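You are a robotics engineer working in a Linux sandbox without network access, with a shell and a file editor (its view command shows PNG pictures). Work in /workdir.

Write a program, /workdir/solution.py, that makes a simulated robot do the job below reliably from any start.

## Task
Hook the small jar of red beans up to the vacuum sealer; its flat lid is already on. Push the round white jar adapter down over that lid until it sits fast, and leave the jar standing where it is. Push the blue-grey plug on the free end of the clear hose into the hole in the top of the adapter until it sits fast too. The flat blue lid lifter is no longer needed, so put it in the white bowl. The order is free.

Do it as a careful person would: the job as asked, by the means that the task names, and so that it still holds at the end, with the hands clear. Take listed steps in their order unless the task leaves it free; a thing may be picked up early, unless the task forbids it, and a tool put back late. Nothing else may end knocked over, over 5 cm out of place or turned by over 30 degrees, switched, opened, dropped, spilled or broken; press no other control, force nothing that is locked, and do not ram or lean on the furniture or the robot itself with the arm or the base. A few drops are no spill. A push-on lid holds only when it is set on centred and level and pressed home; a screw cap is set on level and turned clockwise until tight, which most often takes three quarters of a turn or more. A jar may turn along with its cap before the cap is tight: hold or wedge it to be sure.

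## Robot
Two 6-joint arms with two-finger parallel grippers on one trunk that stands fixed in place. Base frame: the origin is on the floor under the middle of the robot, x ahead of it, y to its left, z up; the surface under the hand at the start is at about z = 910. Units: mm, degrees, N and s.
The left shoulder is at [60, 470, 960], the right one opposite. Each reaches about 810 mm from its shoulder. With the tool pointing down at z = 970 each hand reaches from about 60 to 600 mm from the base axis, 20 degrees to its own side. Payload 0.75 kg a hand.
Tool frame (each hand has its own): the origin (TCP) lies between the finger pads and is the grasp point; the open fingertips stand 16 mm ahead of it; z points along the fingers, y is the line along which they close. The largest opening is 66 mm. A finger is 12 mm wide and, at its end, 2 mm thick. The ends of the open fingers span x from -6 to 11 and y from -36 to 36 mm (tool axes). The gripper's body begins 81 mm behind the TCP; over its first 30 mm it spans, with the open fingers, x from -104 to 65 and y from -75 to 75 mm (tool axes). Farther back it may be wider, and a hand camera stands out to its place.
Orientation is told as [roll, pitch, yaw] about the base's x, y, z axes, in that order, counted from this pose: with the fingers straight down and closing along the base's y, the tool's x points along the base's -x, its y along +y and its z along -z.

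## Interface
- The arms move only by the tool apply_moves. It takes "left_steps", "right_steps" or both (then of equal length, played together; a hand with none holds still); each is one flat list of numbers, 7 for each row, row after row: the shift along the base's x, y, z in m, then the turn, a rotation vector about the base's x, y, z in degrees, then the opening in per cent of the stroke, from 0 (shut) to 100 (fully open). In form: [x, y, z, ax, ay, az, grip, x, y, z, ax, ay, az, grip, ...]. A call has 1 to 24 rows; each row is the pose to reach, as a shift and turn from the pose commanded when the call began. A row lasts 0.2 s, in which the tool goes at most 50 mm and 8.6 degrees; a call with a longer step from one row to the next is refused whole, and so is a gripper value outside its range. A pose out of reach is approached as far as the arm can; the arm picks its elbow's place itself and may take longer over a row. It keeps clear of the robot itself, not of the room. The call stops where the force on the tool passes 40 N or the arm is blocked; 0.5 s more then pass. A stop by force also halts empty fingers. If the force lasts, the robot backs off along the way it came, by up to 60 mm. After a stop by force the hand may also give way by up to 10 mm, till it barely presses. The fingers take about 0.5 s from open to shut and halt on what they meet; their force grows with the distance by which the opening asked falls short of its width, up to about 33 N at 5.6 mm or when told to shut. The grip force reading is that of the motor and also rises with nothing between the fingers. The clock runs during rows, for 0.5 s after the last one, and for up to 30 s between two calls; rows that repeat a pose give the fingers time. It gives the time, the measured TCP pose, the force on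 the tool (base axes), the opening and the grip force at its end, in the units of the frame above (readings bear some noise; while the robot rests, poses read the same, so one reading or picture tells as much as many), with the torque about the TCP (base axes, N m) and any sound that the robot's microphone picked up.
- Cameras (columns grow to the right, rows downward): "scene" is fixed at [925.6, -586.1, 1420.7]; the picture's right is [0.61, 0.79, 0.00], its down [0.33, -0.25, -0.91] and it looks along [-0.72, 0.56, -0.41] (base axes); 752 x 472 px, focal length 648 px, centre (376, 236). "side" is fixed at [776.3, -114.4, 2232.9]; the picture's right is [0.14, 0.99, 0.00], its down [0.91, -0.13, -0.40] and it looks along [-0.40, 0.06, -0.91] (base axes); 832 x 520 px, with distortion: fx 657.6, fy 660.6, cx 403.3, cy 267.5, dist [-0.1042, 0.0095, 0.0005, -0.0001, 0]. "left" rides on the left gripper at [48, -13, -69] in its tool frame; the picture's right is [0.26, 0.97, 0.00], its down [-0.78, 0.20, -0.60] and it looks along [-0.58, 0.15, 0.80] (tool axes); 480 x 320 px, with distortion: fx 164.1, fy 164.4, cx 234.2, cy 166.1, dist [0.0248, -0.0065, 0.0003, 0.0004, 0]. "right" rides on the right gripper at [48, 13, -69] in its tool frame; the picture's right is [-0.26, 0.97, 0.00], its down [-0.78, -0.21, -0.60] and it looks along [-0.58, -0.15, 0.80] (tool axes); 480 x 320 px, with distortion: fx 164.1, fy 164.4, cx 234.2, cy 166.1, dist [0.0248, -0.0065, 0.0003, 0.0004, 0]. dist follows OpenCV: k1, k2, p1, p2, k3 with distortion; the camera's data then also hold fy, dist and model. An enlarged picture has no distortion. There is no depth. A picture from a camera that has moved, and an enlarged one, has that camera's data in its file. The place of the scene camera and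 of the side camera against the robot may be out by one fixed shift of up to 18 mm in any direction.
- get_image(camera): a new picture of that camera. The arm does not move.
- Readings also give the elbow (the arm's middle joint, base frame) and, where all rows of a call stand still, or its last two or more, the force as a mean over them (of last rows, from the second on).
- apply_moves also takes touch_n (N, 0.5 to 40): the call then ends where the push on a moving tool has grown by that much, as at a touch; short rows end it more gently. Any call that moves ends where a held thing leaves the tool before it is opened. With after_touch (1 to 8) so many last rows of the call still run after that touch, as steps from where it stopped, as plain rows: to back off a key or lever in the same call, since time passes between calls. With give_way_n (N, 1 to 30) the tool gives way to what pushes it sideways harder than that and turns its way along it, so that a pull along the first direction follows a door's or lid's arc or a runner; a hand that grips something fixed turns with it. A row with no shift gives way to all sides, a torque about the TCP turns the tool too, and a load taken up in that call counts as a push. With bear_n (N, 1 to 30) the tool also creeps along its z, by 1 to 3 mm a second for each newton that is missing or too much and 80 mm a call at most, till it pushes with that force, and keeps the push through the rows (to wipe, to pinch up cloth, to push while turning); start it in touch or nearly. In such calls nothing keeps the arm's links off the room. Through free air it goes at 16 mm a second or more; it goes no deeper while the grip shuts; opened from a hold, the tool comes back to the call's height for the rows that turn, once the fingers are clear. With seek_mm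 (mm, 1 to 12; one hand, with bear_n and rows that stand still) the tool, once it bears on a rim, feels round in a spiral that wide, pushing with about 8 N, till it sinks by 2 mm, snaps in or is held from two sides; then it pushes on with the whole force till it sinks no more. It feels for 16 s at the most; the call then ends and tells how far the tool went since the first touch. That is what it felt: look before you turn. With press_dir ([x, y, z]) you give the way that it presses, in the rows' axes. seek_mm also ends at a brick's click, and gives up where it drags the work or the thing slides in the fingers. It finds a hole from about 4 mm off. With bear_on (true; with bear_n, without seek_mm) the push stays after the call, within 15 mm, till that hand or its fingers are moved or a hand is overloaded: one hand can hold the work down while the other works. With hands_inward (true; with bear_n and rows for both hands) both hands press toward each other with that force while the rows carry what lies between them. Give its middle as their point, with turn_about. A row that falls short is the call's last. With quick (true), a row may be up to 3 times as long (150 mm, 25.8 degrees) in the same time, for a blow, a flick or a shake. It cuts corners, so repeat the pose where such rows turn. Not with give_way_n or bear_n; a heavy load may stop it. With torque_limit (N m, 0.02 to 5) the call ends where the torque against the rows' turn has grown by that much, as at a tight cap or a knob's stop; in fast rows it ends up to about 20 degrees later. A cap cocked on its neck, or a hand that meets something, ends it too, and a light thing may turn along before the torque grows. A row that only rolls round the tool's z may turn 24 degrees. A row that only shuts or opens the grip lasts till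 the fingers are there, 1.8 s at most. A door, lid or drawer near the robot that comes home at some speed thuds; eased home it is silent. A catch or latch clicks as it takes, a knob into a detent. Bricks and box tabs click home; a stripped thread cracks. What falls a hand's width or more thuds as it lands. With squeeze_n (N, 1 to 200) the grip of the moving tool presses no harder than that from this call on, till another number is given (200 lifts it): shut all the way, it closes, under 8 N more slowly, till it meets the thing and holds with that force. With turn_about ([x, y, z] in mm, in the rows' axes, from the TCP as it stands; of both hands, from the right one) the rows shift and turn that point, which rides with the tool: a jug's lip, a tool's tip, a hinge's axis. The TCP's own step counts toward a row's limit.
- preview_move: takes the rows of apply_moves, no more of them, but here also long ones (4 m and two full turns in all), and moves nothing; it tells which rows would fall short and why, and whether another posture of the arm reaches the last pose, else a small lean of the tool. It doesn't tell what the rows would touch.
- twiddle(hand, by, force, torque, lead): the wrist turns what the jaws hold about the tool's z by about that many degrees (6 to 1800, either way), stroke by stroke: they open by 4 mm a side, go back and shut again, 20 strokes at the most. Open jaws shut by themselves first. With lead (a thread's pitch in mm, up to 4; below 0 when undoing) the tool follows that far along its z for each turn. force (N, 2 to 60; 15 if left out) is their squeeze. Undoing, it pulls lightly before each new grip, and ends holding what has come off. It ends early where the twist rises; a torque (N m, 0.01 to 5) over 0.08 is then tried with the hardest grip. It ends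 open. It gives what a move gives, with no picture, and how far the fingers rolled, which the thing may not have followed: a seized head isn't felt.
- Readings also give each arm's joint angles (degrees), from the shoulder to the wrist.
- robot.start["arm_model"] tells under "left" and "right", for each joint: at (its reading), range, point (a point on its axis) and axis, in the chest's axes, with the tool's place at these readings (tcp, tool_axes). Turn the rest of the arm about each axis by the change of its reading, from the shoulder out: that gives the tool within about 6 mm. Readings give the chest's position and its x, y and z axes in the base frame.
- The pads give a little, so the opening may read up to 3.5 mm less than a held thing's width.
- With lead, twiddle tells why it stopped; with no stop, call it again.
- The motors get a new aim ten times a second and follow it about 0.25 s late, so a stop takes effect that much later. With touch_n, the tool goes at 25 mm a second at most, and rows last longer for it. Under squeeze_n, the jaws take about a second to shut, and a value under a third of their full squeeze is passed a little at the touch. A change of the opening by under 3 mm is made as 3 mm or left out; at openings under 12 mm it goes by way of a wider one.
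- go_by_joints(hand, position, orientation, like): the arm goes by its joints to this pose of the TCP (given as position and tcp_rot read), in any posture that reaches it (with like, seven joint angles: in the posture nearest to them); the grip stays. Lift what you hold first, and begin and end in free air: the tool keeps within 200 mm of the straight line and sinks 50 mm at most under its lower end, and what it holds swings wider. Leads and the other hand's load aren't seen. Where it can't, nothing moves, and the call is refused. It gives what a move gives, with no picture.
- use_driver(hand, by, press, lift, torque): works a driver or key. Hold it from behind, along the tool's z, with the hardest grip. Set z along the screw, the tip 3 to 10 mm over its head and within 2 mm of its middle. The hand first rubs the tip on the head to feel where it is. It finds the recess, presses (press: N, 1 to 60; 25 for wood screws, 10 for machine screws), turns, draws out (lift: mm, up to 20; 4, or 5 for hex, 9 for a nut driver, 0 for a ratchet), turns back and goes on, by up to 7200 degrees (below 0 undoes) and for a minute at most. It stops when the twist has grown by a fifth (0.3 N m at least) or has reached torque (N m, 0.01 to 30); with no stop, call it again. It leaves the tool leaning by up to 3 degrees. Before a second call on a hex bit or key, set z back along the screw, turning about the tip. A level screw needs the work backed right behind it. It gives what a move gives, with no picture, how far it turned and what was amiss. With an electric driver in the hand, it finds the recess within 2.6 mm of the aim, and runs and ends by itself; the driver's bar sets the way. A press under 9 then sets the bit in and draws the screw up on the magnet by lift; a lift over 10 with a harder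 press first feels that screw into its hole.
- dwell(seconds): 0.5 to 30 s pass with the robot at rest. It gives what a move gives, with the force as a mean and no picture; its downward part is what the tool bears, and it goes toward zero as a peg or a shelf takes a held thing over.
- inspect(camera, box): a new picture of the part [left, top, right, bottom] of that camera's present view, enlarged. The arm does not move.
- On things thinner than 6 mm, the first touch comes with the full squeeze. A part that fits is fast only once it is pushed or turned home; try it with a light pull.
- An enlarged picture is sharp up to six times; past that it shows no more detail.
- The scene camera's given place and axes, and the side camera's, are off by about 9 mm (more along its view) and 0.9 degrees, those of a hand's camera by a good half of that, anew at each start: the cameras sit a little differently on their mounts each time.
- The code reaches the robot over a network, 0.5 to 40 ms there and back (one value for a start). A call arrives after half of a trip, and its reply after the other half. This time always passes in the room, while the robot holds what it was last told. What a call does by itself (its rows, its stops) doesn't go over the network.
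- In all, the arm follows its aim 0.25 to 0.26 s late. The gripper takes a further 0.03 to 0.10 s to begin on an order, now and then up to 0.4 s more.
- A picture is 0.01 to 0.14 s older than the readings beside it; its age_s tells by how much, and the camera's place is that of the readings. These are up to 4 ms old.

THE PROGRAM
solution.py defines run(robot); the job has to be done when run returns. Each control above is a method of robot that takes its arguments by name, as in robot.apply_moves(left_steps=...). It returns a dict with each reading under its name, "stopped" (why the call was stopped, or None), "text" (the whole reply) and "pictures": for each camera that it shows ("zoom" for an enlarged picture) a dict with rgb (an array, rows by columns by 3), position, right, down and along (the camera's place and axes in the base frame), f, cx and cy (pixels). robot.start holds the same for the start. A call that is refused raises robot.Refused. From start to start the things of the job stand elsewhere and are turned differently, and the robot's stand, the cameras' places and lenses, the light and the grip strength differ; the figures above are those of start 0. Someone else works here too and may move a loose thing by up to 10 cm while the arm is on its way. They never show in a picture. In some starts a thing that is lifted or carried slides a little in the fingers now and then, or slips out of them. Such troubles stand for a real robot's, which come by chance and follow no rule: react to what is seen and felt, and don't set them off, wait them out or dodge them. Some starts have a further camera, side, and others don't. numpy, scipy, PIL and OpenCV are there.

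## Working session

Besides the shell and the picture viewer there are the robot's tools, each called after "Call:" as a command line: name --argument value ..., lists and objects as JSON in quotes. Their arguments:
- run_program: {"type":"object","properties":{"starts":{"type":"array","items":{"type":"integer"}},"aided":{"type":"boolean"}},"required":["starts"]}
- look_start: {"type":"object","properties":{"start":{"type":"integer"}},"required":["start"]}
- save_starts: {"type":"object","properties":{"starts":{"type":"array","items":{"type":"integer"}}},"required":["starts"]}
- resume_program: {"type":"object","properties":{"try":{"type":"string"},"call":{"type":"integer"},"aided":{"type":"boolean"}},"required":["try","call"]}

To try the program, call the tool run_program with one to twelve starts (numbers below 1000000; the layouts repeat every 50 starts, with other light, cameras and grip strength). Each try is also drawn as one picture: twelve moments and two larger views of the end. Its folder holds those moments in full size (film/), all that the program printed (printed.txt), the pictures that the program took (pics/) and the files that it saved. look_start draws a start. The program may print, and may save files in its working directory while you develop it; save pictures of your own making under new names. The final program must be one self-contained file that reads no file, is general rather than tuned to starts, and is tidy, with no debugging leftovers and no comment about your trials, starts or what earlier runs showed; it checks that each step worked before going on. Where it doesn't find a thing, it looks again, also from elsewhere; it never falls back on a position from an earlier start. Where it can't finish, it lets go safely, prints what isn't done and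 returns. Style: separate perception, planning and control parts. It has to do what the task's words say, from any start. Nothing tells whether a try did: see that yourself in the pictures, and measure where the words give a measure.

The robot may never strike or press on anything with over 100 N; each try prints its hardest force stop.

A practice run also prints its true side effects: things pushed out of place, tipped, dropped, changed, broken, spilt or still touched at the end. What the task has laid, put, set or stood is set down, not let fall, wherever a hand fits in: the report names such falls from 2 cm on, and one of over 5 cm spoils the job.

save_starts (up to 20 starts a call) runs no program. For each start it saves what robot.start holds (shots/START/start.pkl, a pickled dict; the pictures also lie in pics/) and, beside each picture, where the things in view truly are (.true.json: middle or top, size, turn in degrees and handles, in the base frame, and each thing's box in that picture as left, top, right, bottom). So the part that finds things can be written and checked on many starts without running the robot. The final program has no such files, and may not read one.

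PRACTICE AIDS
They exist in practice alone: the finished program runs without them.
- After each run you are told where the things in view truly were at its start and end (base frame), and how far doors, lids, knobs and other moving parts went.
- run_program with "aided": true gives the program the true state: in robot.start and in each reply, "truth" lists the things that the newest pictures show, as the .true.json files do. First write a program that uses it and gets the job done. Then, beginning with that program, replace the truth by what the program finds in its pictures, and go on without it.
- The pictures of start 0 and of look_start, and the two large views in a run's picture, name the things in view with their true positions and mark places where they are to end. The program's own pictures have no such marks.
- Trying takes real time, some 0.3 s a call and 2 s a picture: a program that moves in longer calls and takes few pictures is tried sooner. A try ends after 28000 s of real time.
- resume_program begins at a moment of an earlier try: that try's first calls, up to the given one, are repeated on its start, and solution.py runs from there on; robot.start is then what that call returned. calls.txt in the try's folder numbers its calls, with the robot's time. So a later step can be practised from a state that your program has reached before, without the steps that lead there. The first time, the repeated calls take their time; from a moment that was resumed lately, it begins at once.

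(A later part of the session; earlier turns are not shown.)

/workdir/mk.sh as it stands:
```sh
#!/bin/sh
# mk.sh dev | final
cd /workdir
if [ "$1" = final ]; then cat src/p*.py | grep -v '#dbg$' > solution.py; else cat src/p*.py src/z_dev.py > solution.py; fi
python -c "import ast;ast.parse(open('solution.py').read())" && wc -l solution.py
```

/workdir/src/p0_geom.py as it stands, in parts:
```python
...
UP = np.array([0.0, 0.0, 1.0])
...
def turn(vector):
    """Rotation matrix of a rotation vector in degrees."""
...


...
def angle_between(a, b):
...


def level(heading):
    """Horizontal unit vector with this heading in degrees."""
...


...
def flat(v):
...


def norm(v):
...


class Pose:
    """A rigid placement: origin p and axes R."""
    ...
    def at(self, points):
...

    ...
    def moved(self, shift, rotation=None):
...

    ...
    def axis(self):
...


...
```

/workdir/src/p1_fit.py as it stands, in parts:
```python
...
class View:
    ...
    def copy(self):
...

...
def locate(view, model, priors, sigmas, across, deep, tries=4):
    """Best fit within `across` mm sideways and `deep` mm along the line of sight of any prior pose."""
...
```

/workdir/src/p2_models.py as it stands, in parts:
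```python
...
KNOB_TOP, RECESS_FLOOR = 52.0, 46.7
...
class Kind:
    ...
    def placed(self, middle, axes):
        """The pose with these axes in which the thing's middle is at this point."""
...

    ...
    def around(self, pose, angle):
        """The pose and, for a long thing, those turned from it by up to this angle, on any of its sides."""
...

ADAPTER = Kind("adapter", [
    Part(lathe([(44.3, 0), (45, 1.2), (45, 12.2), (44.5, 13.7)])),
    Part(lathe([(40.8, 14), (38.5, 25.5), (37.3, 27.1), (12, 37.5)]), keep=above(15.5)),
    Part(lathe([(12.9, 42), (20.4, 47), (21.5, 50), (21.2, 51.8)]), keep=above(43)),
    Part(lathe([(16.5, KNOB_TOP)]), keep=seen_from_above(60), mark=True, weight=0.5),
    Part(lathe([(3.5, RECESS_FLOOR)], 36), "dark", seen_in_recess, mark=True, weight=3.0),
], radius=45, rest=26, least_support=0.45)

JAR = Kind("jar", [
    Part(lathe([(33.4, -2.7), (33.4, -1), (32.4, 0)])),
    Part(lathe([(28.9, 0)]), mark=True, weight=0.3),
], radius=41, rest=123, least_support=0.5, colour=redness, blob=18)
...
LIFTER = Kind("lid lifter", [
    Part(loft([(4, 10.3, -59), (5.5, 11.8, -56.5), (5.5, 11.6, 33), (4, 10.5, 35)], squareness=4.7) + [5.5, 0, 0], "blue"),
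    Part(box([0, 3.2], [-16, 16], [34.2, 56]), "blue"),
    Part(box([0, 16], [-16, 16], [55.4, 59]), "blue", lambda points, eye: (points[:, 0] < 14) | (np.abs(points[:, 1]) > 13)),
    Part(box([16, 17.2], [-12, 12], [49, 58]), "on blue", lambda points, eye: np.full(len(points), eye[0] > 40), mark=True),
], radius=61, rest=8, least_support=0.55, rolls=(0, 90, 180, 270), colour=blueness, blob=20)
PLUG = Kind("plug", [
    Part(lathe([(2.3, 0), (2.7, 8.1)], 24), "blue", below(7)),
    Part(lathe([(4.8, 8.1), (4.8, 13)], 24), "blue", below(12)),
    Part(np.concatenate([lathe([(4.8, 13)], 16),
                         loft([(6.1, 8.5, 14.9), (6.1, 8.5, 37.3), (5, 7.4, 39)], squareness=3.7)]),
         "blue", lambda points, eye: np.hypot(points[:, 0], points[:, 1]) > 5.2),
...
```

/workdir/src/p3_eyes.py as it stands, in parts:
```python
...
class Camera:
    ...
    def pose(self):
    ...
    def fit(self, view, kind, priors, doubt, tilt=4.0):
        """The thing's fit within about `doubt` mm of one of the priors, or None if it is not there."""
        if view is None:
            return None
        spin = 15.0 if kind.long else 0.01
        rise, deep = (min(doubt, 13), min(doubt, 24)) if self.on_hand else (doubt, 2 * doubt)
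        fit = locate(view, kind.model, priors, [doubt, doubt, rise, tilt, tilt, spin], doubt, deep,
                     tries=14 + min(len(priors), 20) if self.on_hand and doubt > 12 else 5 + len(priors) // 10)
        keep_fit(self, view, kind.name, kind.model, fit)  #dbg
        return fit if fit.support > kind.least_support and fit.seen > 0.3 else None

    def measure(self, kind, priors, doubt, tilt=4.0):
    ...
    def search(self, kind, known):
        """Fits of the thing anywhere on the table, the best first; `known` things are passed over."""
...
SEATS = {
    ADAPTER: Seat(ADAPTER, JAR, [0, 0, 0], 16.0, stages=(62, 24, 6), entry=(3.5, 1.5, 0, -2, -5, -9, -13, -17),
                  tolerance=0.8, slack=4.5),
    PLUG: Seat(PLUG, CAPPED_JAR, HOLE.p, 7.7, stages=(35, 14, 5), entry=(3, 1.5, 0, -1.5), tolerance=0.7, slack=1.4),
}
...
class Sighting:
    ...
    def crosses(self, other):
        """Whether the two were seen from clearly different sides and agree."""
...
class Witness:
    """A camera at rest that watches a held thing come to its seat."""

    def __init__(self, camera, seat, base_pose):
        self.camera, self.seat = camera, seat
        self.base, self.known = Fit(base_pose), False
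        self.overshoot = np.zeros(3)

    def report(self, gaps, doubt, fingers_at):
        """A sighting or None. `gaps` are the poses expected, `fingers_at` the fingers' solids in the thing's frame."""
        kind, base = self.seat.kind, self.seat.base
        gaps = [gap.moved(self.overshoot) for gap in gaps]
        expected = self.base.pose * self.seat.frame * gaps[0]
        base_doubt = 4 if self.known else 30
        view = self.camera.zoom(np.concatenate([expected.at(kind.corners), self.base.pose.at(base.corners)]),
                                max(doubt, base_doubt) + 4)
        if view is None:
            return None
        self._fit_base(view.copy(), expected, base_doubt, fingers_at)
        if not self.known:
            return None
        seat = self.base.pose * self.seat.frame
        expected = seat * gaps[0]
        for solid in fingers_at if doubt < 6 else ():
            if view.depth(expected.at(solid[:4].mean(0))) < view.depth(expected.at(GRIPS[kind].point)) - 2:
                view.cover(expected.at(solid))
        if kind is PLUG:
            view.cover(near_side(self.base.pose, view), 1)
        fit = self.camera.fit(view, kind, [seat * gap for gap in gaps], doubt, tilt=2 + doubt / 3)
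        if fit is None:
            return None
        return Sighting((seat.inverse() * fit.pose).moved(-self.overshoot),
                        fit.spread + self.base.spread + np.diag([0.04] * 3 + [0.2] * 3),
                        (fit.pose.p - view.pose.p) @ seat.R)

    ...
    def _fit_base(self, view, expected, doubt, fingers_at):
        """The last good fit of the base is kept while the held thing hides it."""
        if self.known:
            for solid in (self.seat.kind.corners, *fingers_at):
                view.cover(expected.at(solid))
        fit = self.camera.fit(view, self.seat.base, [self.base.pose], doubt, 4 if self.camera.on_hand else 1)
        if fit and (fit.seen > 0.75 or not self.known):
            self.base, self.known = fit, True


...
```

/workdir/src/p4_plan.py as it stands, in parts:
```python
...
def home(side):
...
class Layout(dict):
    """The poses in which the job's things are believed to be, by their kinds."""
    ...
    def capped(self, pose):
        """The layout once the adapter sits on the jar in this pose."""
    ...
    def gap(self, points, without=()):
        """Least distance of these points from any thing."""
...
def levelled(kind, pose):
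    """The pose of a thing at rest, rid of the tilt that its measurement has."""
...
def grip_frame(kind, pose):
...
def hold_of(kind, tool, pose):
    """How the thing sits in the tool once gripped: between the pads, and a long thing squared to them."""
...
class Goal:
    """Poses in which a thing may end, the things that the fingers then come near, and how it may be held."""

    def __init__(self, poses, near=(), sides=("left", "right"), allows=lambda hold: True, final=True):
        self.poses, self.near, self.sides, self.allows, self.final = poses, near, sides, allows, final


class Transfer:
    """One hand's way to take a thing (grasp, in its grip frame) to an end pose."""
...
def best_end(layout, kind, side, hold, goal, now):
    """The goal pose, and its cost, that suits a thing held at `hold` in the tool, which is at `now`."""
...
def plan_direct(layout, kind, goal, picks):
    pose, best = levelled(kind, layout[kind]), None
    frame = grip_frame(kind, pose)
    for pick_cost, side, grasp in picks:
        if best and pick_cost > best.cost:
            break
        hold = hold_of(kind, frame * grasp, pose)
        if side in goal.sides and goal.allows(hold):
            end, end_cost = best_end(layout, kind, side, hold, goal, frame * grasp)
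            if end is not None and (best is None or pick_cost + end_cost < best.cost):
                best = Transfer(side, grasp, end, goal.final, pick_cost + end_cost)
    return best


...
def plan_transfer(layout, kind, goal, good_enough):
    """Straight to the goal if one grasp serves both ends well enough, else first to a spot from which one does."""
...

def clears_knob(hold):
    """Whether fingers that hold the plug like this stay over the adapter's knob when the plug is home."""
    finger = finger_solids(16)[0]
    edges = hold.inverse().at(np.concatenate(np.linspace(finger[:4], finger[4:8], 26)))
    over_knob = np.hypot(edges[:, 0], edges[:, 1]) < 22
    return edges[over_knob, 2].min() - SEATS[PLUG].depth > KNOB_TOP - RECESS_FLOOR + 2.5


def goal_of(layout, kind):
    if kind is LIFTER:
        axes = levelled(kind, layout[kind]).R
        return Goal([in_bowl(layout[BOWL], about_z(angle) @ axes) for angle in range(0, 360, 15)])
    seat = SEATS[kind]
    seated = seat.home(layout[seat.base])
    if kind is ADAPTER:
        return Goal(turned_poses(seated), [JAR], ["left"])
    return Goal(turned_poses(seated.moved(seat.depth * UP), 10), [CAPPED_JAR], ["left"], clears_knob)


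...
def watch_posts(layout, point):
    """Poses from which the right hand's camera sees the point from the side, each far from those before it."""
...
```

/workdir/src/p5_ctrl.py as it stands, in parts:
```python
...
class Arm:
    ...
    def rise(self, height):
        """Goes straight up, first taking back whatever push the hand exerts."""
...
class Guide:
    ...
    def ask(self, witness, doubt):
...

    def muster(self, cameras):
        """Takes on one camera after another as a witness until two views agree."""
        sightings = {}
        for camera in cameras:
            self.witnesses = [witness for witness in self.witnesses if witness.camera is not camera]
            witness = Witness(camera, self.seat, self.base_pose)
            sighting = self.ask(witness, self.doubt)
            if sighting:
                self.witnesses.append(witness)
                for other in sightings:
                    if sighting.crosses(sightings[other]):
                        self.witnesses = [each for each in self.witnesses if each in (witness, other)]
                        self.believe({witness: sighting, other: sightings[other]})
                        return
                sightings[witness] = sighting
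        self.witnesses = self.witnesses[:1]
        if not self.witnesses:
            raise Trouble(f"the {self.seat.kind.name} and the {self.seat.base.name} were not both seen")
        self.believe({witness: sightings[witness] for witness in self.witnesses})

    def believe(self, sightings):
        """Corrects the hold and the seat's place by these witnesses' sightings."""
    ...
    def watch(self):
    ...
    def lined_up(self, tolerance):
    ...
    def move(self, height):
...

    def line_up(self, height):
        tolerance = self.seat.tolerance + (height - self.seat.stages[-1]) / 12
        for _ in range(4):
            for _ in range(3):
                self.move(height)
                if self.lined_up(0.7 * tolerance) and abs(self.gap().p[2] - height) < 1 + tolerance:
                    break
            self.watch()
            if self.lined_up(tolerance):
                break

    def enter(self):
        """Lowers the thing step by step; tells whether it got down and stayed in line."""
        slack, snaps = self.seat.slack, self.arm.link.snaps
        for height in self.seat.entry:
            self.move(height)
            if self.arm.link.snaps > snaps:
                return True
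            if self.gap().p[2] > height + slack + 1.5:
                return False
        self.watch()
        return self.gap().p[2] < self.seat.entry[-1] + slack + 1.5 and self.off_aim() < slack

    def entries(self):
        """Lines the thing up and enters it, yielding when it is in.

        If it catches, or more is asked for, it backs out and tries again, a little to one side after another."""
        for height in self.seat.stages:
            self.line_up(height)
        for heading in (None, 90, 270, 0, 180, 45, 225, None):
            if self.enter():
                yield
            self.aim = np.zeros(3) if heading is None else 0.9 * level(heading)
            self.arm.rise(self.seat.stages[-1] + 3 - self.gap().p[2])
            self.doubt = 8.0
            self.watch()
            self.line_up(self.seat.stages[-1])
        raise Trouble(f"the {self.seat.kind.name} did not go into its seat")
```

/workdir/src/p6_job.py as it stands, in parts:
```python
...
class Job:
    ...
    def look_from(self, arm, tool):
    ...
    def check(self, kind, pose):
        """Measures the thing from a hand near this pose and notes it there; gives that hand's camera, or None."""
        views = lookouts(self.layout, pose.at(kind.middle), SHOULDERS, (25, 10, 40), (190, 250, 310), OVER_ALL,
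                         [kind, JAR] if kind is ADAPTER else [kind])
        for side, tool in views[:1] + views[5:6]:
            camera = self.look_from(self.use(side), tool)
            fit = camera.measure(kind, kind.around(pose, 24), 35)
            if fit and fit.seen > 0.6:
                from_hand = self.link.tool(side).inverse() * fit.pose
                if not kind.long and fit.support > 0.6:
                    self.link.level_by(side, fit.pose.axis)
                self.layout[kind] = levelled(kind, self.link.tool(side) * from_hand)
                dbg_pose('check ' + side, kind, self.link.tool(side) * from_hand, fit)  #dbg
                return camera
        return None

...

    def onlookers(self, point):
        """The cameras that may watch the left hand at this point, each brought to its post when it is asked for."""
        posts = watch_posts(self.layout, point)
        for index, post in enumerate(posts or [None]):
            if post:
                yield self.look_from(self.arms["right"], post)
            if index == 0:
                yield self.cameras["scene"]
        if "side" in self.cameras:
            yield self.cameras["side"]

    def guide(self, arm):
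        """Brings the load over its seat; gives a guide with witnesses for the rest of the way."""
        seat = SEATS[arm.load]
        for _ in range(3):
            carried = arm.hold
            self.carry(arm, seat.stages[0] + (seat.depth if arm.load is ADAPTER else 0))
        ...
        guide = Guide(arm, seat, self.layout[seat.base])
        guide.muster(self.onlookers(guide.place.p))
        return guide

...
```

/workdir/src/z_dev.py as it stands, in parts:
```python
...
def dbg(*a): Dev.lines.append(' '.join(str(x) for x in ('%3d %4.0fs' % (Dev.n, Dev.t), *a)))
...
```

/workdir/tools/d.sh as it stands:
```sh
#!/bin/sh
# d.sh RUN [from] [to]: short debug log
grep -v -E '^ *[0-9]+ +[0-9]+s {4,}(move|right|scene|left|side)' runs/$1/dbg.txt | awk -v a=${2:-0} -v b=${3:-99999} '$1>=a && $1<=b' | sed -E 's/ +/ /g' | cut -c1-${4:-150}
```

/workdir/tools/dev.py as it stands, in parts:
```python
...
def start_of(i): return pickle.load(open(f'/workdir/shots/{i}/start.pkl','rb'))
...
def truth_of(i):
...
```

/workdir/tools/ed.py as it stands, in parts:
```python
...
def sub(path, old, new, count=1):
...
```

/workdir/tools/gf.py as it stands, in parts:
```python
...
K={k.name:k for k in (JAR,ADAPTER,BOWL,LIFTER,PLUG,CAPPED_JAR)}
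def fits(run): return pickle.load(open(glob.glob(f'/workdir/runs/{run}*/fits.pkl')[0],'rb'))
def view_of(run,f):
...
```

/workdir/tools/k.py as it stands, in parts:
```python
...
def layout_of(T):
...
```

```bash
cd /workdir && tools/d.sh 021_start33 20 100 150 | grep -v "lifter\|bowl"; python tools/gf.py 021_start33 3 28 73-79 021_start28:56 021_start28:178
```

```text
 20 30s mount right [ 2.8 -2.8 0.6] [-0.1 0.8 0.4] 0.8270099144171653
 21 30s slant right [ 0.7 -1. 0. ]
 23 35s slant right [ 0.6 -0.7 0. ]
 23 35s check right adapter [479.3 -36.5 936.1] err [-3.7 5.5 0.1] tilt 0.3 sup 0.76 seen 1.00
 27 46s mount left [1.3 1.9 5.8] [ 0.3 0.1 -0. ] 0.8103394650041416
 28 46s check left jar [ 384.1 278.6 1039.8] err [-14.9 5.6 6.8] tilt 1.8 sup 0.52 seen 1.00
 32 57s check left plug [486.5 294.2 913.3] err [-5.5 5.2 -2.7] head -82 pitch -4 roll 2 sup 1.00 seen 1.00
 45 81s bear 2 [352.7 11.1 925.6] [-0.3, -0.1, 10.0] snaps 0 None ja[399 273 971] t0 ad[483 -42 936] t0 pl[492 289 916] t90 li[353 8 919] t0 bo[ 524 -
 45 81s miss [-0.2 -0.2 1.3]
 46 83s width 22.9
 58 97s lowered li[ 524 -299 956] t1 bo[ 524 -300 944] t0
 61 101s released 
 64 106s slant right [ 0.6 -0.6 0. ]
 65 106s blue share [-0.06, -0.01, 0.53, 0.82, 0.84]
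 66 111s take adapter left final True cost 0.0 [-44. 51. 48. -30. 46. 45.]
 71 120s standoff 110 adapter [480. -37.5 927.3] err [-3. 4.5 -8.7] tilt 3.1 sup 0.84 seen 1.00
 75 125s standoff 45 adapter [481.6 -39.6 928.8] err [-1.4 2.4 -7.2] tilt 2.6 sup 0.82 seen 1.00
 79 128s standoff 16 adapter [481.9 -40.2 928.5] err [-1.1 1.8 -7.5] tilt 2.5 sup 0.52 seen 0.82
 81 131s miss [ 0.4 -0.9 0.2]
 82 132s width 39.9
 84 138s carried adapter [-11. 0. 79. -41. 80. 64.]
 85 138s hold adapter [4.2 0. 4. ] moved [-0. -2.4 -3.1] turned [-0.9 -0.5 0.9] sup 0.56 seen 0.63
 89 148s GAP [ -8. -1.3 101.4] ax [-0.6 1.6] true [ -8.7 1.3 101.7] tilt 4 F [7.3, -3.1, 2.3] op 39.5
 92 153s GAP [-1.6 -0.1 61.6] ax [0.3 0.6] true [-1.2 1.7 60.7] tilt 2 F [1.2, 1.5, 5.9] op 39.5
 95 156s GAP [-0. 0.2 21.7] ax [-0. 1.2] true [ 1. 1.5 21.7] tilt 2 F [2.3, 0.1, 6.8] op 39.5
100 160s GAP [-0.2 1.3 4.3] ax [ 0. -0.4] true [-0. 2.2 3.7] tilt 0 F [-12.8, 3.8, -8.4] op 39.5
```

View /workdir/view/m.png

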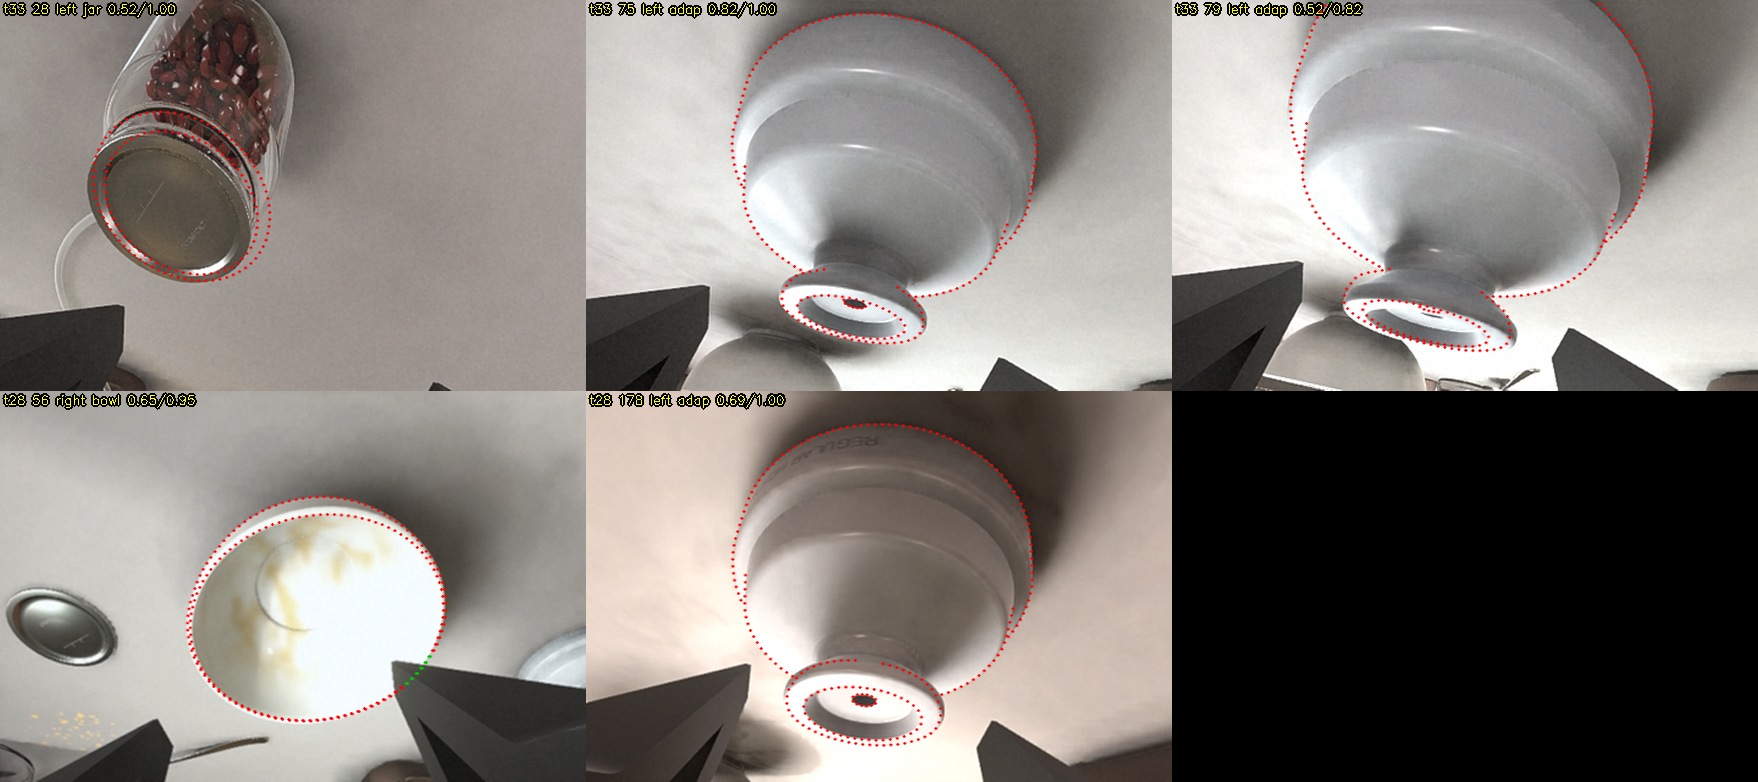

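```bash
cd /workdir && cat tools/dev.py | head -40; cat > /tmp/j1.py <<'E'
import sys; sys.argv=['x']
exec(open('/workdir/tools/gf.py').read().split("if __name__")[0])
run='021_start33'
f=[f for f in fits(run) if f['n']==28][0]; v=view_of(run,f)
g=[f for f in fits(run) if f['kind']=='jar' and f['cam']=='scene'][-1 if 0 else 0]
print(g['pose'][0],g['support'])
t=Pose([399,273,1034])
for pr in (t,Pose([*g['pose'][0][:2],1033])):
  for tries in (15,40):
    r=locate(v,JAR.model,[pr],[35,35,13,4,4,.01],35,24,tries=tries); print(pr.p,tries,r.pose.p,r.support,angle_between(r.pose.axis,UP))
E
python /tmp/j1.py; grep "glimpse jar" runs/021_start33/dbg.txt
```

```text
import glob,pickle,sys,os,json,time
for f in sorted(glob.glob('/workdir/src/p*.py')): exec(compile(open(f).read(),f,'exec'))
def dbg(*a): pass
keep_fit=dbg_pose=dbg_look=dbg
np.set_printoptions(precision=2,suppress=True,linewidth=200)
_L={}
def log(run):
    if run not in _L: _L[run]=pickle.load(open(glob.glob(f'/workdir/runs/{run}*/log.pkl')[0],'rb'))
    return _L[run]
def entry(run,n): return [e for e in log(run) if e['n']==n][0]
def draw(view,items,sc=1.0,text='',crop=None,gain=1):
    im=cv2.resize(view.rgb[...,::-1],None,fx=sc,fy=sc,interpolation=cv2.INTER_CUBIC if sc>=1 else cv2.INTER_AREA)
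    if gain!=1: im=(255*(im/255.)**(1/gain)).astype('u1')
    for model,pose,*col in items:
        o=Outline(view,model,pose,spacing=6/sc)
        for p,s in zip(o.pixels,view.shows(o.pixels)):
            q=(p+.5)*sc-.5
            if abs(q).max()<5000: cv2.circle(im,(int(q[0]*16),int(q[1]*16)),12,(col[0] if col else (0,0,255)) if s else (0,200,0),-1,cv2.LINE_AA,4)
    if crop is not None: im=im[int(crop[1]*sc):int(crop[3]*sc),int(crop[0]*sc):int(crop[2]*sc)].copy()
    cv2.putText(im,text,(3,13),0,0.42,(0,0,0),3); cv2.putText(im,text,(3,13),0,0.42,(0,255,255),1)
    return im
def sheet(ims,cols,name='m'):
    h=max(i.shape[0] for i in ims);w=max(i.shape[1] for i in ims)
    M=np.zeros(((len(ims)+cols-1)//cols*h,cols*w,3),np.uint8)
    for k,i in enumerate(ims): M[k//cols*h:k//cols*h+i.shape[0],k%cols*w:k%cols*w+i.shape[1]]=i
    cv2.imwrite(f'/workdir/view/{name}.png',M)
def tool_of_st(st,h): return Pose(st[h+'_position'],Rotation.from_euler('xyz',st[h+'_tcp_rot'],degrees=True).as_matrix()@np.diag([-1.,1,-1]))
def start_of(i): return pickle.load(open(f'/workdir/shots/{i}/start.pkl','rb'))
def undist(p):
    p=dict(p)
    if 'dist' in p:
        K=np.array([[p['f'],0,p['cx']],[0,p['fy'],p['cy']],[0,0,1]]); K2=K.copy(); K2[1,1]=p['f']
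        p['rgb']=cv2.undistort(p['rgb'],K,p['dist'],None,K2)
    return View.of(p)
def truth_of(i):
    T={}
    for f in glob.glob(f'/workdir/shots/{i}/pics/*.true.json'):
        for t in json.load(open(f))['things']:
            if 'centre' in t: T[t['name']]=t
    return T
[ 393.73  273.97 1034.31] 0.6672400128358033
[ 399.  273. 1034.] 15 [ 397.22  275.22 1033.6 ] 0.8762737600796949 1.674243186749322
[ 399.  273. 1034.] 40 [ 397.22  275.22 1033.6 ] 0.8762737600796949 1.674243186749322
[ 393.73  273.97 1033.  ] 15 [ 397.23  275.22 1033.59] 0.8763277137204806 1.6702809462943644
[ 393.73  273.97 1033.  ] 40 [ 397.23  275.22 1033.59] 0.8763277137204806 1.6702809462943644
 14   13s glimpse jar [ 364.4  315.9 1033. ] err [-34.6  42.9   0. ] tilt 1.3 
```

```bash
cd /workdir && cat > /tmp/j2.py <<'E'
import sys; sys.argv=['x']
exec(open('/workdir/tools/gf.py').read().split("if __name__")[0])
import re
for d in sorted(glob.glob('runs/02[01]_*')):
    run=d[5:]; F=pickle.load(open(d+'/fits.pkl','rb'))
    T={}
    L=open(d+'/dbg.txt').read().split('\n')
    out=[]
    for l in L:
        m=re.search(r'^ *(\d+) +\d+s glimpse (.*?) \[(.*?)\] err \[(.*?)\]',l)
        if m and int(m[1])<26:
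            k=K[m[2]]; g=np.array(m[3].split(),float); e=np.array(m[4].split(),float); t=g-e
            c=[f for f in F if f['kind']==m[2] and f['n']<=int(m[1]) and f['cam']=='scene']
            f=min(c,key=lambda f:norm(flat(Pose(*f['pose']).at(k.middle)-g)))
            p=Pose(*f['pose']).at(k.middle); eye=f['view'][0]
            q=eye+(p-eye)*(g[2]-eye[2])/(p[2]-eye[2])
            out.append('%s %2.0f>%2.0f(dz%3.0f s%.2f)'%(m[2][:3],norm(flat(e)),norm(flat(q-t)),p[2]-g[2],f['support']))
    print(run[4:].ljust(8),' '.join(out))
E
python /tmp/j2.py
```

```text
start1   bow 18>26(dz -5 s0.92) ada 16>14(dz  1 s0.85) jar  4> 7(dz -1 s0.79) lid  4>14(dz -4 s0.89) plu 21> 3(dz  7 s0.69)
start13  bow 12> 9(dz  7 s0.92) ada  8> 3(dz  3 s0.67) jar 19> 7(dz  6 s0.83) lid  5> 7(dz  1 s0.73) plu 11> 8(dz  3 s0.63)
start16  bow  6>16(dz -5 s0.75) ada  7>21(dz -5 s0.85) jar 18>30(dz-12 s0.84) lid  9>18(dz-12 s0.84) plu  7>26(dz -6 s0.80)
start17  bow 10>15(dz-12 s0.87) ada 10>12(dz-14 s0.84) jar 18>24(dz-19 s0.87) lid 16>13(dz-18 s0.92) plu  4>18(dz-12 s0.72)
start19  bow 11>15(dz -2 s0.87) ada 11>12(dz -1 s0.83) jar 13>12(dz  0 s0.87) lid 15>15(dz -9 s0.83) plu 10> 9(dz -1 s0.80)
start28  bow  9>22(dz-19 s0.75) ada 11>25(dz-16 s0.82) jar 18>37(dz-10 s0.87) lid 11>24(dz-19 s0.83) plu 15>29(dz-10 s0.77)
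start3   bow 15> 7(dz-12 s0.90) ada 17> 9(dz-11 s0.82) jar 21>16(dz-12 s0.87) lid 18> 6(dz-12 s0.97) plu 27>16(dz-16 s0.77)
start7   bow 27>25(dz-10 s0.86) ada 32>36(dz-11 s0.84) jar 34>50(dz-11 s0.82) lid 32>33(dz-12 s0.81) plu 39>45(dz-16 s0.68)
start20  bow 15> 1(dz-11 s0.90) ada 12> 6(dz -9 s0.87) jar  4>20(dz -7 s0.78) lid 21> 6(dz-14 s0.88) plu  9>10(dz -8 s0.81)
start28  bow  9>22(dz-19 s0.75) ada 11>25(dz-16 s0.82) jar 18>37(dz-10 s0.87) lid 15>27(dz-25 s0.88) plu 15>30(dz-11 s0.84)
start29  bow 19>47(dz-10 s0.87) ada 18>34(dz -9 s0.54) jar 25>34(dz -5 s0.84) lid 16>39(dz-11 s0.87)
start30  bow 18>13(dz  2 s0.93) ada 16>15(dz  1 s0.81) jar 14>14(dz -1 s0.77) lid 13>14(dz -1 s0.90)
start33  bow 16>10(dz -4 s0.87) ada 15> 9(dz -3 s0.79) jar 55> 8(dz-11 s0.69) lid 27>10(dz -7 s0.80) plu 19> 9(dz -4 s0.76)
start7   bow 27>25(dz-10 s0.86) ada 32>36(dz-11 s0.84) jar 34>50(dz-11 s0.82) lid 36>34(dz-17 s0.87) plu 36>46(dz-12 s0.74)
```

```bash
cd /workdir && for f in runs/019*/dbg.txt runs/02*/dbg.txt; do n=$(grep -c "scene None" $f); m=$(grep -c " scene \[" $f); s=$(grep -c " side \[" $f); r=$(grep -c " right \[.*ax" $f); rn=$(grep -c " right None" $f); echo -n "$(echo $f | cut -c6-16) sc $m/$n sd $s r $r/$rn; "; done; echo; grep -H "scene None" runs/02*/dbg.txt | sed -E 's/ +/ /g' | cut -c6-100; python tools/gf.py 021_start29 3 210-213
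```

```text
019_start26 sc 11/0 sd 0 r 11/0; 019_start36 sc 18/0 sd 0 r 18/0; 019_start43 sc 13/0 sd 0 r 13/0; 019_start5/ sc 6/1 sd 0 r 12/0; 020_start1/ sc 13/0 sd 0 r 13/0; 020_start13 sc 7/1 sd 0 r 16/0; 020_start16 sc 2/0 sd 0 r 15/0; 020_start17 sc 10/0 sd 0 r 10/0; 020_start19 sc 11/0 sd 0 r 11/0; 020_start28 sc 10/0 sd 0 r 10/0; 020_start3/ sc 11/0 sd 0 r 11/0; 020_start7/ sc 13/0 sd 0 r 13/0; 021_start20 sc 45/1 sd 0 r 47/0; 021_start28 sc 11/0 sd 0 r 11/0; 021_start29 sc 6/1 sd 0 r 27/0; 021_start30 sc 11/0 sd 0 r 11/0; 021_start33 sc 11/0 sd 0 r 11/0; 021_start7/ sc 12/0 sd 0 r 12/0; 
020_start13/dbg.txt:190 282s scene None jar wit 0.36/1.00
021_start20/dbg.txt:323 402s scene None jar 0.84/1.00 adapter 0.45/1.00
021_start29/dbg.txt:211 306s scene None jar wit 0.22/1.00
```

View /workdir/view/m.png

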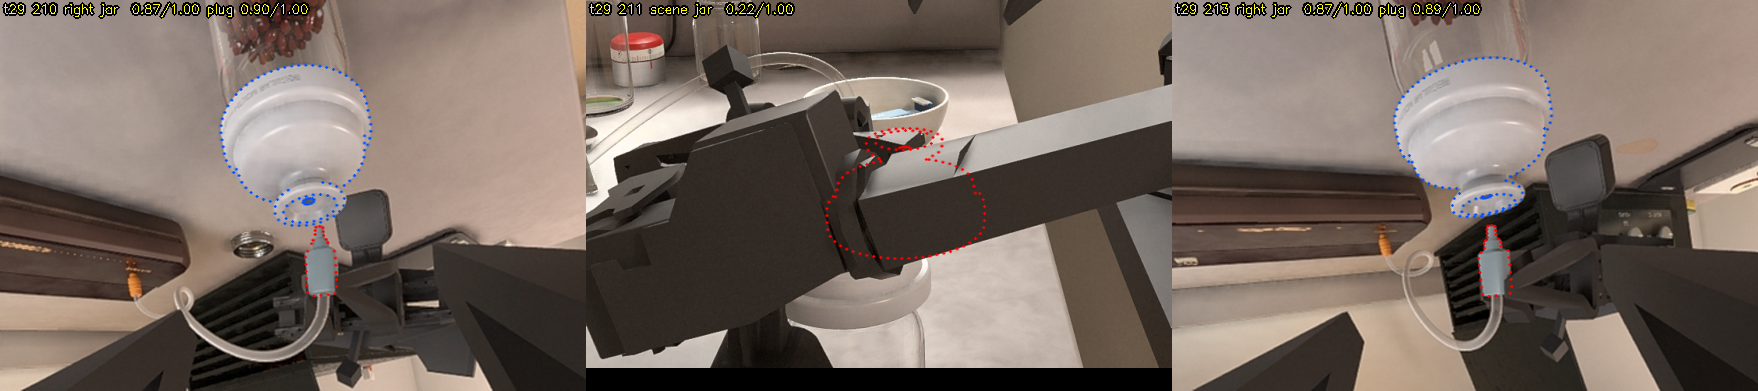

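```bash
cd /workdir && for r in 021_start29 021_start20 021_start7 021_start30 020_start13 019_start5; do n=$(grep -A1 "carried plug" runs/$r/dbg.txt | grep " hold plug" | tail -1 | awk '{print $1}'); echo -n "$r:$n "; done > /tmp/a; python tools/gf.py 021_start29 3 $(cat /tmp/a); python - <<'E'
import pickle,glob,numpy as np,collections
c=collections.Counter()
for i in range(50):
    s=pickle.load(open(f'/workdir/shots/{i}/start.pkl','rb'))['pictures']
    c[('L' if s['scene']['position'][1]>0 else 'R','side' in s)]+=1
print(c)
E
```

```text
Counter({('R', True): 38, ('L', True): 12})Traceback (most recent call last):
  File "/workdir/tools/gf.py", line 26, in <module>
    else: ns=[int(a)] if entry(run,int(a))['r'].get('pictures') else []
                                   ~~~^^^
ValueError: invalid literal for int() with base 10: ''
```

View /workdir/view/m.png

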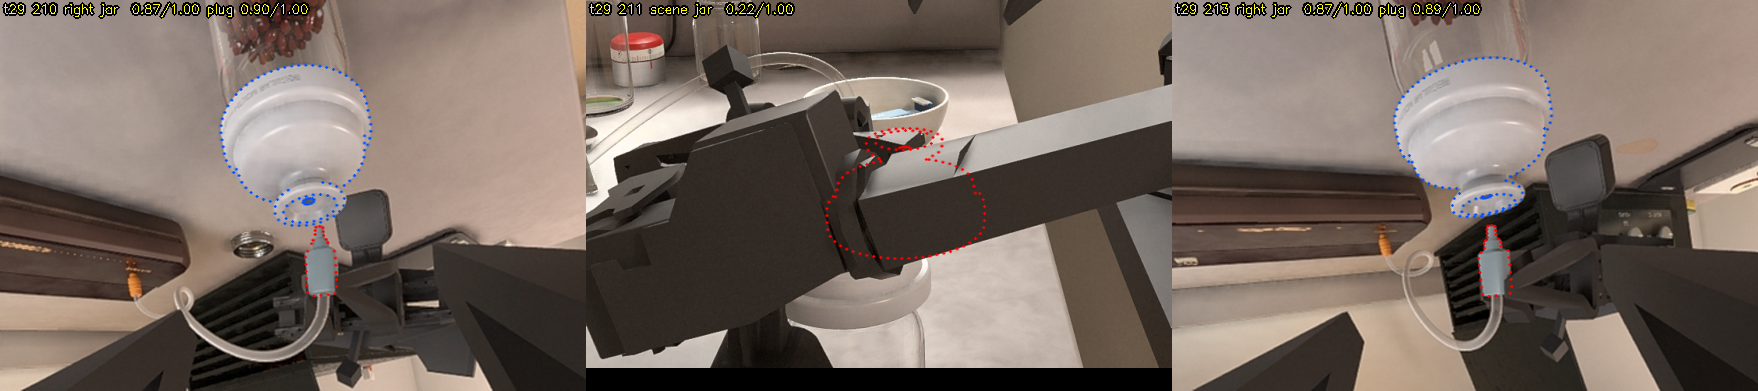

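```bash
cd /workdir && rm -f view/m.png; for r in 021_start29 021_start20 021_start7 021_start30 020_start13 020_start16; do n=$(grep " hold plug" runs/$r/dbg.txt | tail -1 | awk '{print $1}'); echo -n "$r:$n "; done > /tmp/a; cat /tmp/a; python tools/gf.py 021_start29 3 $(cat /tmp/a) && echo ok
```

```text
021_start29:207 021_start20:435 021_start7:194 021_start30:180 020_start13:186 020_start16:250 ok
```

View /workdir/view/m.png

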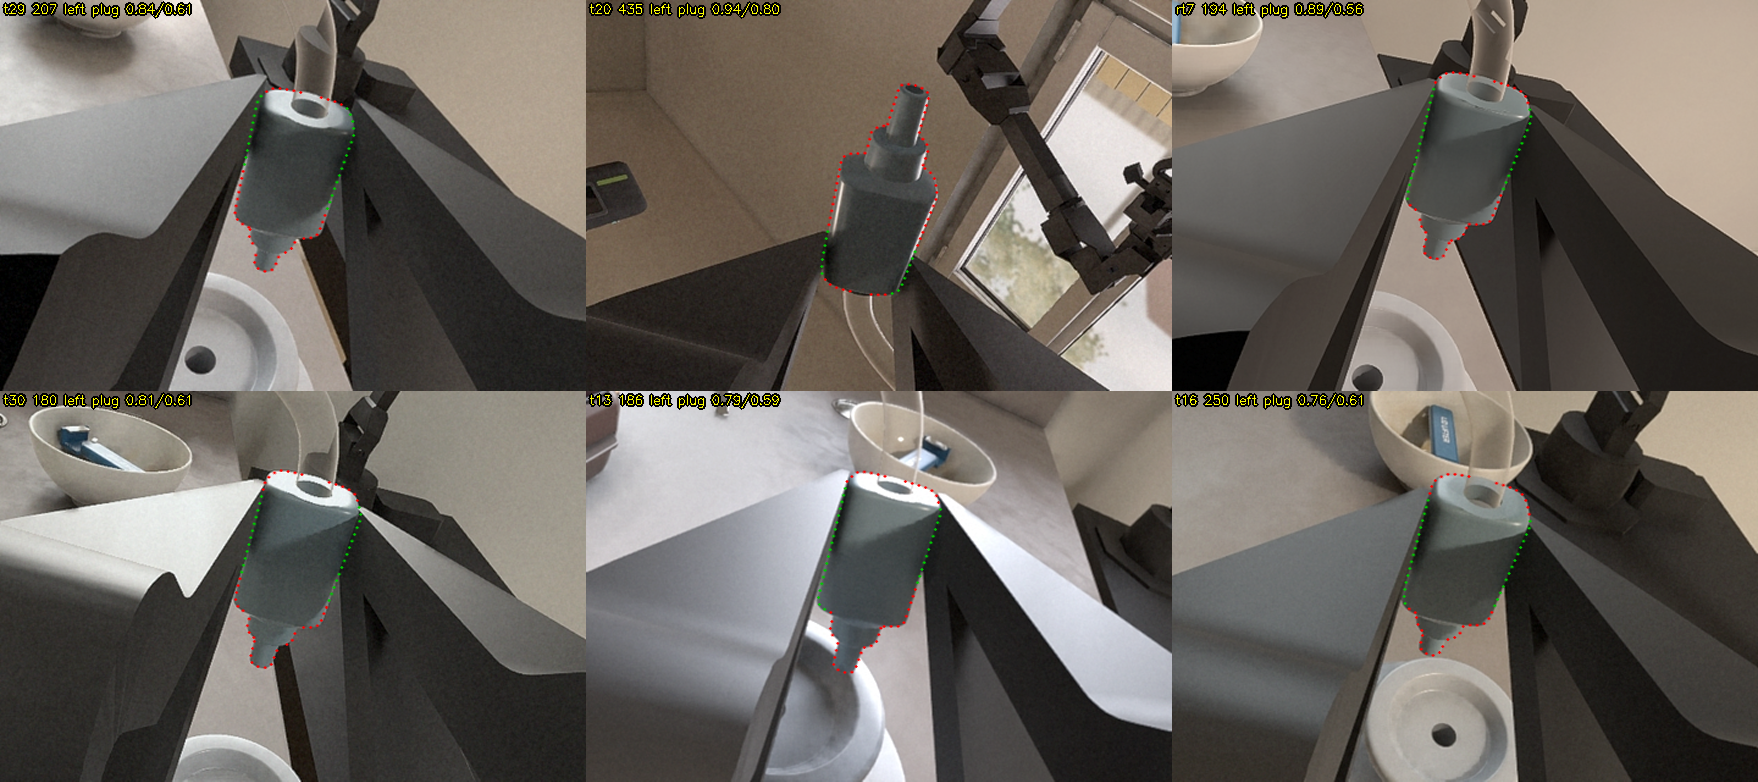

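```bash
cd /workdir && cat > /tmp/k3.py <<'E'
import sys; a=sys.argv[:]; sys.argv=['x']
exec(open('/workdir/tools/k.py').read().split("if __name__")[0])
for i in range(int(a[1]),int(a[2])):
    T=truth_of(i); T.setdefault('grey hose plug',{'centre':[442,339,916]}); L=layout_of(T); L=L.capped(SEATS[ADAPTER].home(L[JAR])); L.pop(LIFTER)
    out='%2d %s'%(i,'L' if start_of(i)['pictures']['scene']['position'][1]>0 else 'R')
    for above in (0,1):
        M=Layout(L); out+=' |'
        for n in range(2):
            g=goal_of(M,PLUG)
            if above: g.allows=lambda hold: clears_knob(hold) and hold.axis[0]>0
            t=plan_transfer(M,PLUG,g,4+1.5*n)
            if t is None: out+=' NONE'; break
            h=hold_of(PLUG,grip_frame(PLUG,M[PLUG])*t.grasp,levelled(PLUG,M[PLUG]))
            out+=' %.1f%s'%(t.cost,('^' if h.axis[0]>0 else 'v') if t.final else 'r'); M[PLUG]=t.end
            if t.final: break
        if not above and out[-1]=='^': break
    print(out,end=';  ')
E
(python /tmp/k3.py 0 25 > /tmp/k1.txt 2>&1 & python /tmp/k3.py 25 50 > /tmp/k2.txt 2>&1; wait); cat /tmp/k1.txt /tmp/k2.txt
```

```text
 0 R | 1.0^;   1 R | 0.3r 1.1^;   2 L | 1.0v | 1.0^;   3 L | 0.5r 1.8^;   4 R | 1.2^;   5 L | 1.5^;   6 R | 0.8v | 1.2^;   7 R | 2.6^;   8 L | 0.7v | 1.1^;   9 R | 0.5r 1.6^;  10 R | 0.9v | 1.1^;  11 R | 0.9v | 1.1^;  12 R | 2.4v | 4.9^;  13 L | 3.5v | 0.3r 1.1^;  14 R | 0.8v | 1.2^;  15 R | 0.6v | 0.9^;  16 R | 1.2^;  17 R | 0.6r 1.9v | 16.4^;  18 R | 1.1v | 1.3^;  19 R | 2.2^;  20 R | 3.4v | 3.9^;  21 R | 0.3r 2.0^;  22 L | 0.6v | 1.1^;  23 R | 0.6v | 1.1^;  24 R | 1.0v | 1.2^;  25 R | 0.8v | 1.2^;  26 R | 0.8v | 1.2^;  27 L | 0.6v | 0.9^;  28 R | 0.3r 1.1^;  29 L | 3.0^;  30 L | 1.0^;  31 R | 1.2^;  32 L | 1.0v | 1.2^;  33 R | 3.6r 2.0^;  34 R | 0.4r 1.1^;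  35 L | 1.2^;  36 R | 0.3r 1.5^;  37 R | 2.0^;  38 R | 0.7v | 1.0^;  39 R | 1.1^;  40 R | 1.6^;  41 L | 2.5^;  42 R | 1.1^;  43 R | 6.3r 2.6v | 6.3r 3.1^;  44 R | 0.3r 1.5^;  45 R | 0.6v | 1.1^;  46 R | 2.7v | 2.9^;  47 R | 1.1^;  48 R | 1.8v | 1.9^;  49 R | 1.3^;  
```

```bash
cd /workdir && cat tools/ed.py && python - <<'E'
exec(open('/workdir/tools/ed.py').read())
sub('3','fit.support > kind.least_support and fit.seen > 0.3 else None','fit.support > kind.least_support and fit.seen > 0.15 else None')
sub('2','], radius=45, rest=26, least_support=0.45)','], radius=45, rest=26, least_support=0.4)')
sub('3','''    """A camera at rest that watches a held thing come to its seat."""

    def __init__(self, camera, seat, base_pose):
        self.camera, self.seat = camera, seat
''','''    """A camera that watches a held thing come to its seat; it is at rest unless it rides with that thing."""

    def __init__(self, camera, seat, base_pose, rides):
        self.camera, self.seat, self.rides = camera, seat, rides
''')
sub('3','base_doubt = 4 if self.known else 30','base_doubt = min(doubt, 8) if self.known else 30')
sub('3','''        self._fit_base(view.copy(), expected, base_doubt, fingers_at)
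        if not self.known:
            return None
''','''        if not self._fit_base(view.copy(), expected, base_doubt, fingers_at):
            return None
''')
sub('3','''        """The last good fit of the base is kept while the held thing hides it."""''','''        """Tells whether the base is placed. A camera at rest keeps its last good fit while the base is hidden."""''')
sub('3','''        if fit and (fit.seen > 0.75 or not self.known):
            self.base, self.known = fit, True
''','''        if fit and (fit.seen > 0.75 or self.rides or not self.known):
            self.base, self.known = fit, True
        return bool(fit) if self.rides else self.known
''')
sub('5','''    def muster(self, cameras):
        """Takes on one camera after another as a witness until two views agree."""
        sightings = {}
        for camera in cameras:
            self.witnesses = [witness for witness in self.witnesses if witness.camera is not camera]
            witness = Witness(camera, self.seat, self.base_pose)
            sighting = self.ask(witness, self.doubt)
            if sighting:
                self.witnesses.append(witness)
                for other in sightings:
                    if sighting.crosses(sightings[other]):
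                        self.witnesses = [each for each in self.witnesses if each in (witness, other)]
                        self.believe({witness: sighting, other: sightings[other]})
                        return
                sightings[witness] = sighting
''','''    def muster(self, groups):
        """Takes on one group of cameras after another as witnesses until views from different sides agree."""
        sightings = {}
        for cameras in groups:
            self.witnesses = [witness for witness in self.witnesses if witness.camera not in cameras]
            for camera in cameras:
                witness = Witness(camera, self.seat, self.base_pose, rides=camera.name == self.arm.side)
                if sighting := self.ask(witness, self.doubt):
                    self.witnesses.append(witness)
                    sightings[witness] = sighting
            agreed = {witness: sighting for witness, sighting in sightings.items()
                      if any(map(sighting.crosses, sightings.values()))}
            if any(witness in agreed for witness in self.witnesses):
                self.witnesses = [witness for witness in self.witnesses if witness in agreed]
                self.believe(agreed)
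                return
''')
sub('5','''    def line_up(self, height):
        tolerance = self.seat.tolerance + (height - self.seat.stages[-1]) / 12
        for _ in range(4):
            for _ in range(3):
                self.move(height)
                if self.lined_up(0.7 * tolerance) and abs(self.gap().p[2] - height) < 1 + tolerance:
                    break
            self.watch()
''','''    def settle(self, height, tolerance):
        """Moves to this height over the seat, again if the joints stuck or slipped past it."""
        for _ in range(3):
            self.move(height)
            if self.lined_up(tolerance) and abs(self.gap().p[2] - height) < 1.3 + tolerance:
                break

    def line_up(self, height):
        tolerance = self.seat.tolerance + (height - self.seat.stages[-1]) / 12
        for _ in range(4):
            self.settle(height, 0.7 * tolerance)
            self.watch()
''')
sub('5','''        for height in self.seat.entry:
            self.move(height)
''','''        self.settle(2, self.seat.tolerance + 0.1)
        for height in self.seat.entry:
            self.move(height)
''')
sub('3','entry=(3.5, 1.5, 0, -2, -5, -9, -13, -17)','entry=(0, -2, -5, -9, -13, -17)')
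sub('3','entry=(3, 1.5, 0, -1.5)','entry=(0, -1.5)')
sub('5','''        for height in self.seat.stages:
            self.line_up(height)
        for heading in (None, 90, 270, 0, 180, 45, 225, None):
            if self.enter():
                yield
            self.aim = np.zeros(3) if heading is None else 0.9 * level(heading)
            self.arm.rise(self.seat.stages[-1] + 3 - self.gap().p[2])
            self.doubt = 8.0
            self.watch()
            self.line_up(self.seat.stages[-1])
''','''        for heading in (None, None, 90, 270, 0, 180, 45, 225):
            self.aim = np.zeros(3) if heading is None else 0.9 * level(heading)
            for height in self.seat.stages:
                self.line_up(height)
            if self.enter():
                yield
            self.arm.rise(self.seat.stages[0] - self.gap().p[2])
            self.doubt = 10.0
            self.watch()
''')
sub('6','''    def onlookers(self, point):
        """The cameras that may watch the left hand at this point, each brought to its post when it is asked for."""
        posts = watch_posts(self.layout, point)
        for index, post in enumerate(posts or [None]):
            if post:
                yield self.look_from(self.arms["right"], post)
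            if index == 0:
                yield self.cameras["scene"]
        if "side" in self.cameras:
            yield self.cameras["side"]
''','''    def onlookers(self, arm, point):
        """Groups of cameras that may watch the arm's load at this point; the other hand goes to its posts in turn."""
        posted = (self.look_from(self.arms["right"], post) for post in watch_posts(self.layout, point))
        own = [self.cameras[arm.side]] if arm.load is PLUG and in_own_sight(arm.hold) else []
        yield [*itertools.islice(posted, 1), self.cameras["scene"], *own]
        yield from ([camera] for camera in posted)
        if "side" in self.cameras:
            yield [self.cameras["side"]]
''')
sub('6','self.onlookers(guide.place.p)','self.onlookers(arm, guide.place.p)')
sub('6','''            fit = camera.measure(kind, kind.around(pose, 24), 35)
            if fit and fit.seen > 0.6:
''','''            fit = camera.measure(kind, kind.around(pose, 24), 45)
            if fit and norm(shift := flat(fit.pose.at(kind.middle) - pose.at(kind.middle))) > 20:
                fit = camera.measure(kind, kind.around(pose.moved(shift), 24), 30)
            if fit and fit.seen > 0.6 and fit.support > (0.7 if kind.long else 0.5):
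''')
sub('4','''    """Poses in which a thing may end, the things that the fingers then come near, and how it may be held."""

    def __init__(self, poses, near=(), sides=("left", "right"), allows=lambda hold: True, final=True):
        self.poses, self.near, self.sides, self.allows, self.final = poses, near, sides, allows, final
''','''    """Poses in which a thing may end, the things that the fingers then come near, and what a hold costs there."""

    def __init__(self, poses, near=(), sides=("left", "right"), hold_cost=lambda hold: 0.0, final=True):
        self.poses, self.near, self.sides, self.hold_cost, self.final = poses, near, sides, hold_cost, final
''')
sub('4','''        if side in goal.sides and goal.allows(hold):
            end, end_cost = best_end(layout, kind, side, hold, goal, frame * grasp)
            if end is not None and (best is None or pick_cost + end_cost < best.cost):
                best = Transfer(side, grasp, end, goal.final, pick_cost + end_cost)
''','''        cost = pick_cost + goal.hold_cost(hold)
        if side in goal.sides and cost < (best.cost if best else np.inf):
            end, end_cost = best_end(layout, kind, side, hold, goal, frame * grasp)
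            if end is not None and (best is None or cost + end_cost < best.cost):
                best = Transfer(side, grasp, end, goal.final, cost + end_cost)
''')
sub('4','''def clears_knob(hold):
    """Whether fingers that hold the plug like this stay over the adapter's knob when the plug is home."""
''','''def in_own_sight(hold):
    """Whether the hand's camera looks down past a plug held like this, onto the hole."""
    return hold.axis[0] > 0


def plug_hold_cost(hold):
    """Infinite if the fingers would meet the adapter's knob before the plug is home."""
''')
sub('4','''    return edges[over_knob, 2].min() - SEATS[PLUG].depth > KNOB_TOP - RECESS_FLOOR + 2.5
''','''    if edges[over_knob, 2].min() - SEATS[PLUG].depth < KNOB_TOP - RECESS_FLOOR + 2.5:
        return np.inf
    return 0.0 if in_own_sight(hold) else 1.2
''')
sub('4','["left"], clears_knob)','["left"], plug_hold_cost)')
E
./mk.sh dev
```

```text
import os; os.chdir('/workdir')
def sub(path, old, new, count=1):
    path={'0':'src/p0_geom.py','1':'src/p1_fit.py','2':'src/p2_models.py','3':'src/p3_eyes.py','4':'src/p4_plan.py','5':'src/p5_ctrl.py','6':'src/p6_job.py','z':'src/z_dev.py'}.get(path,path)
    s=open(path).read(); assert old in s, (path, old[:70]); open(path,'w').write(s.replace(old,new,count))
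1911 solution.py
```

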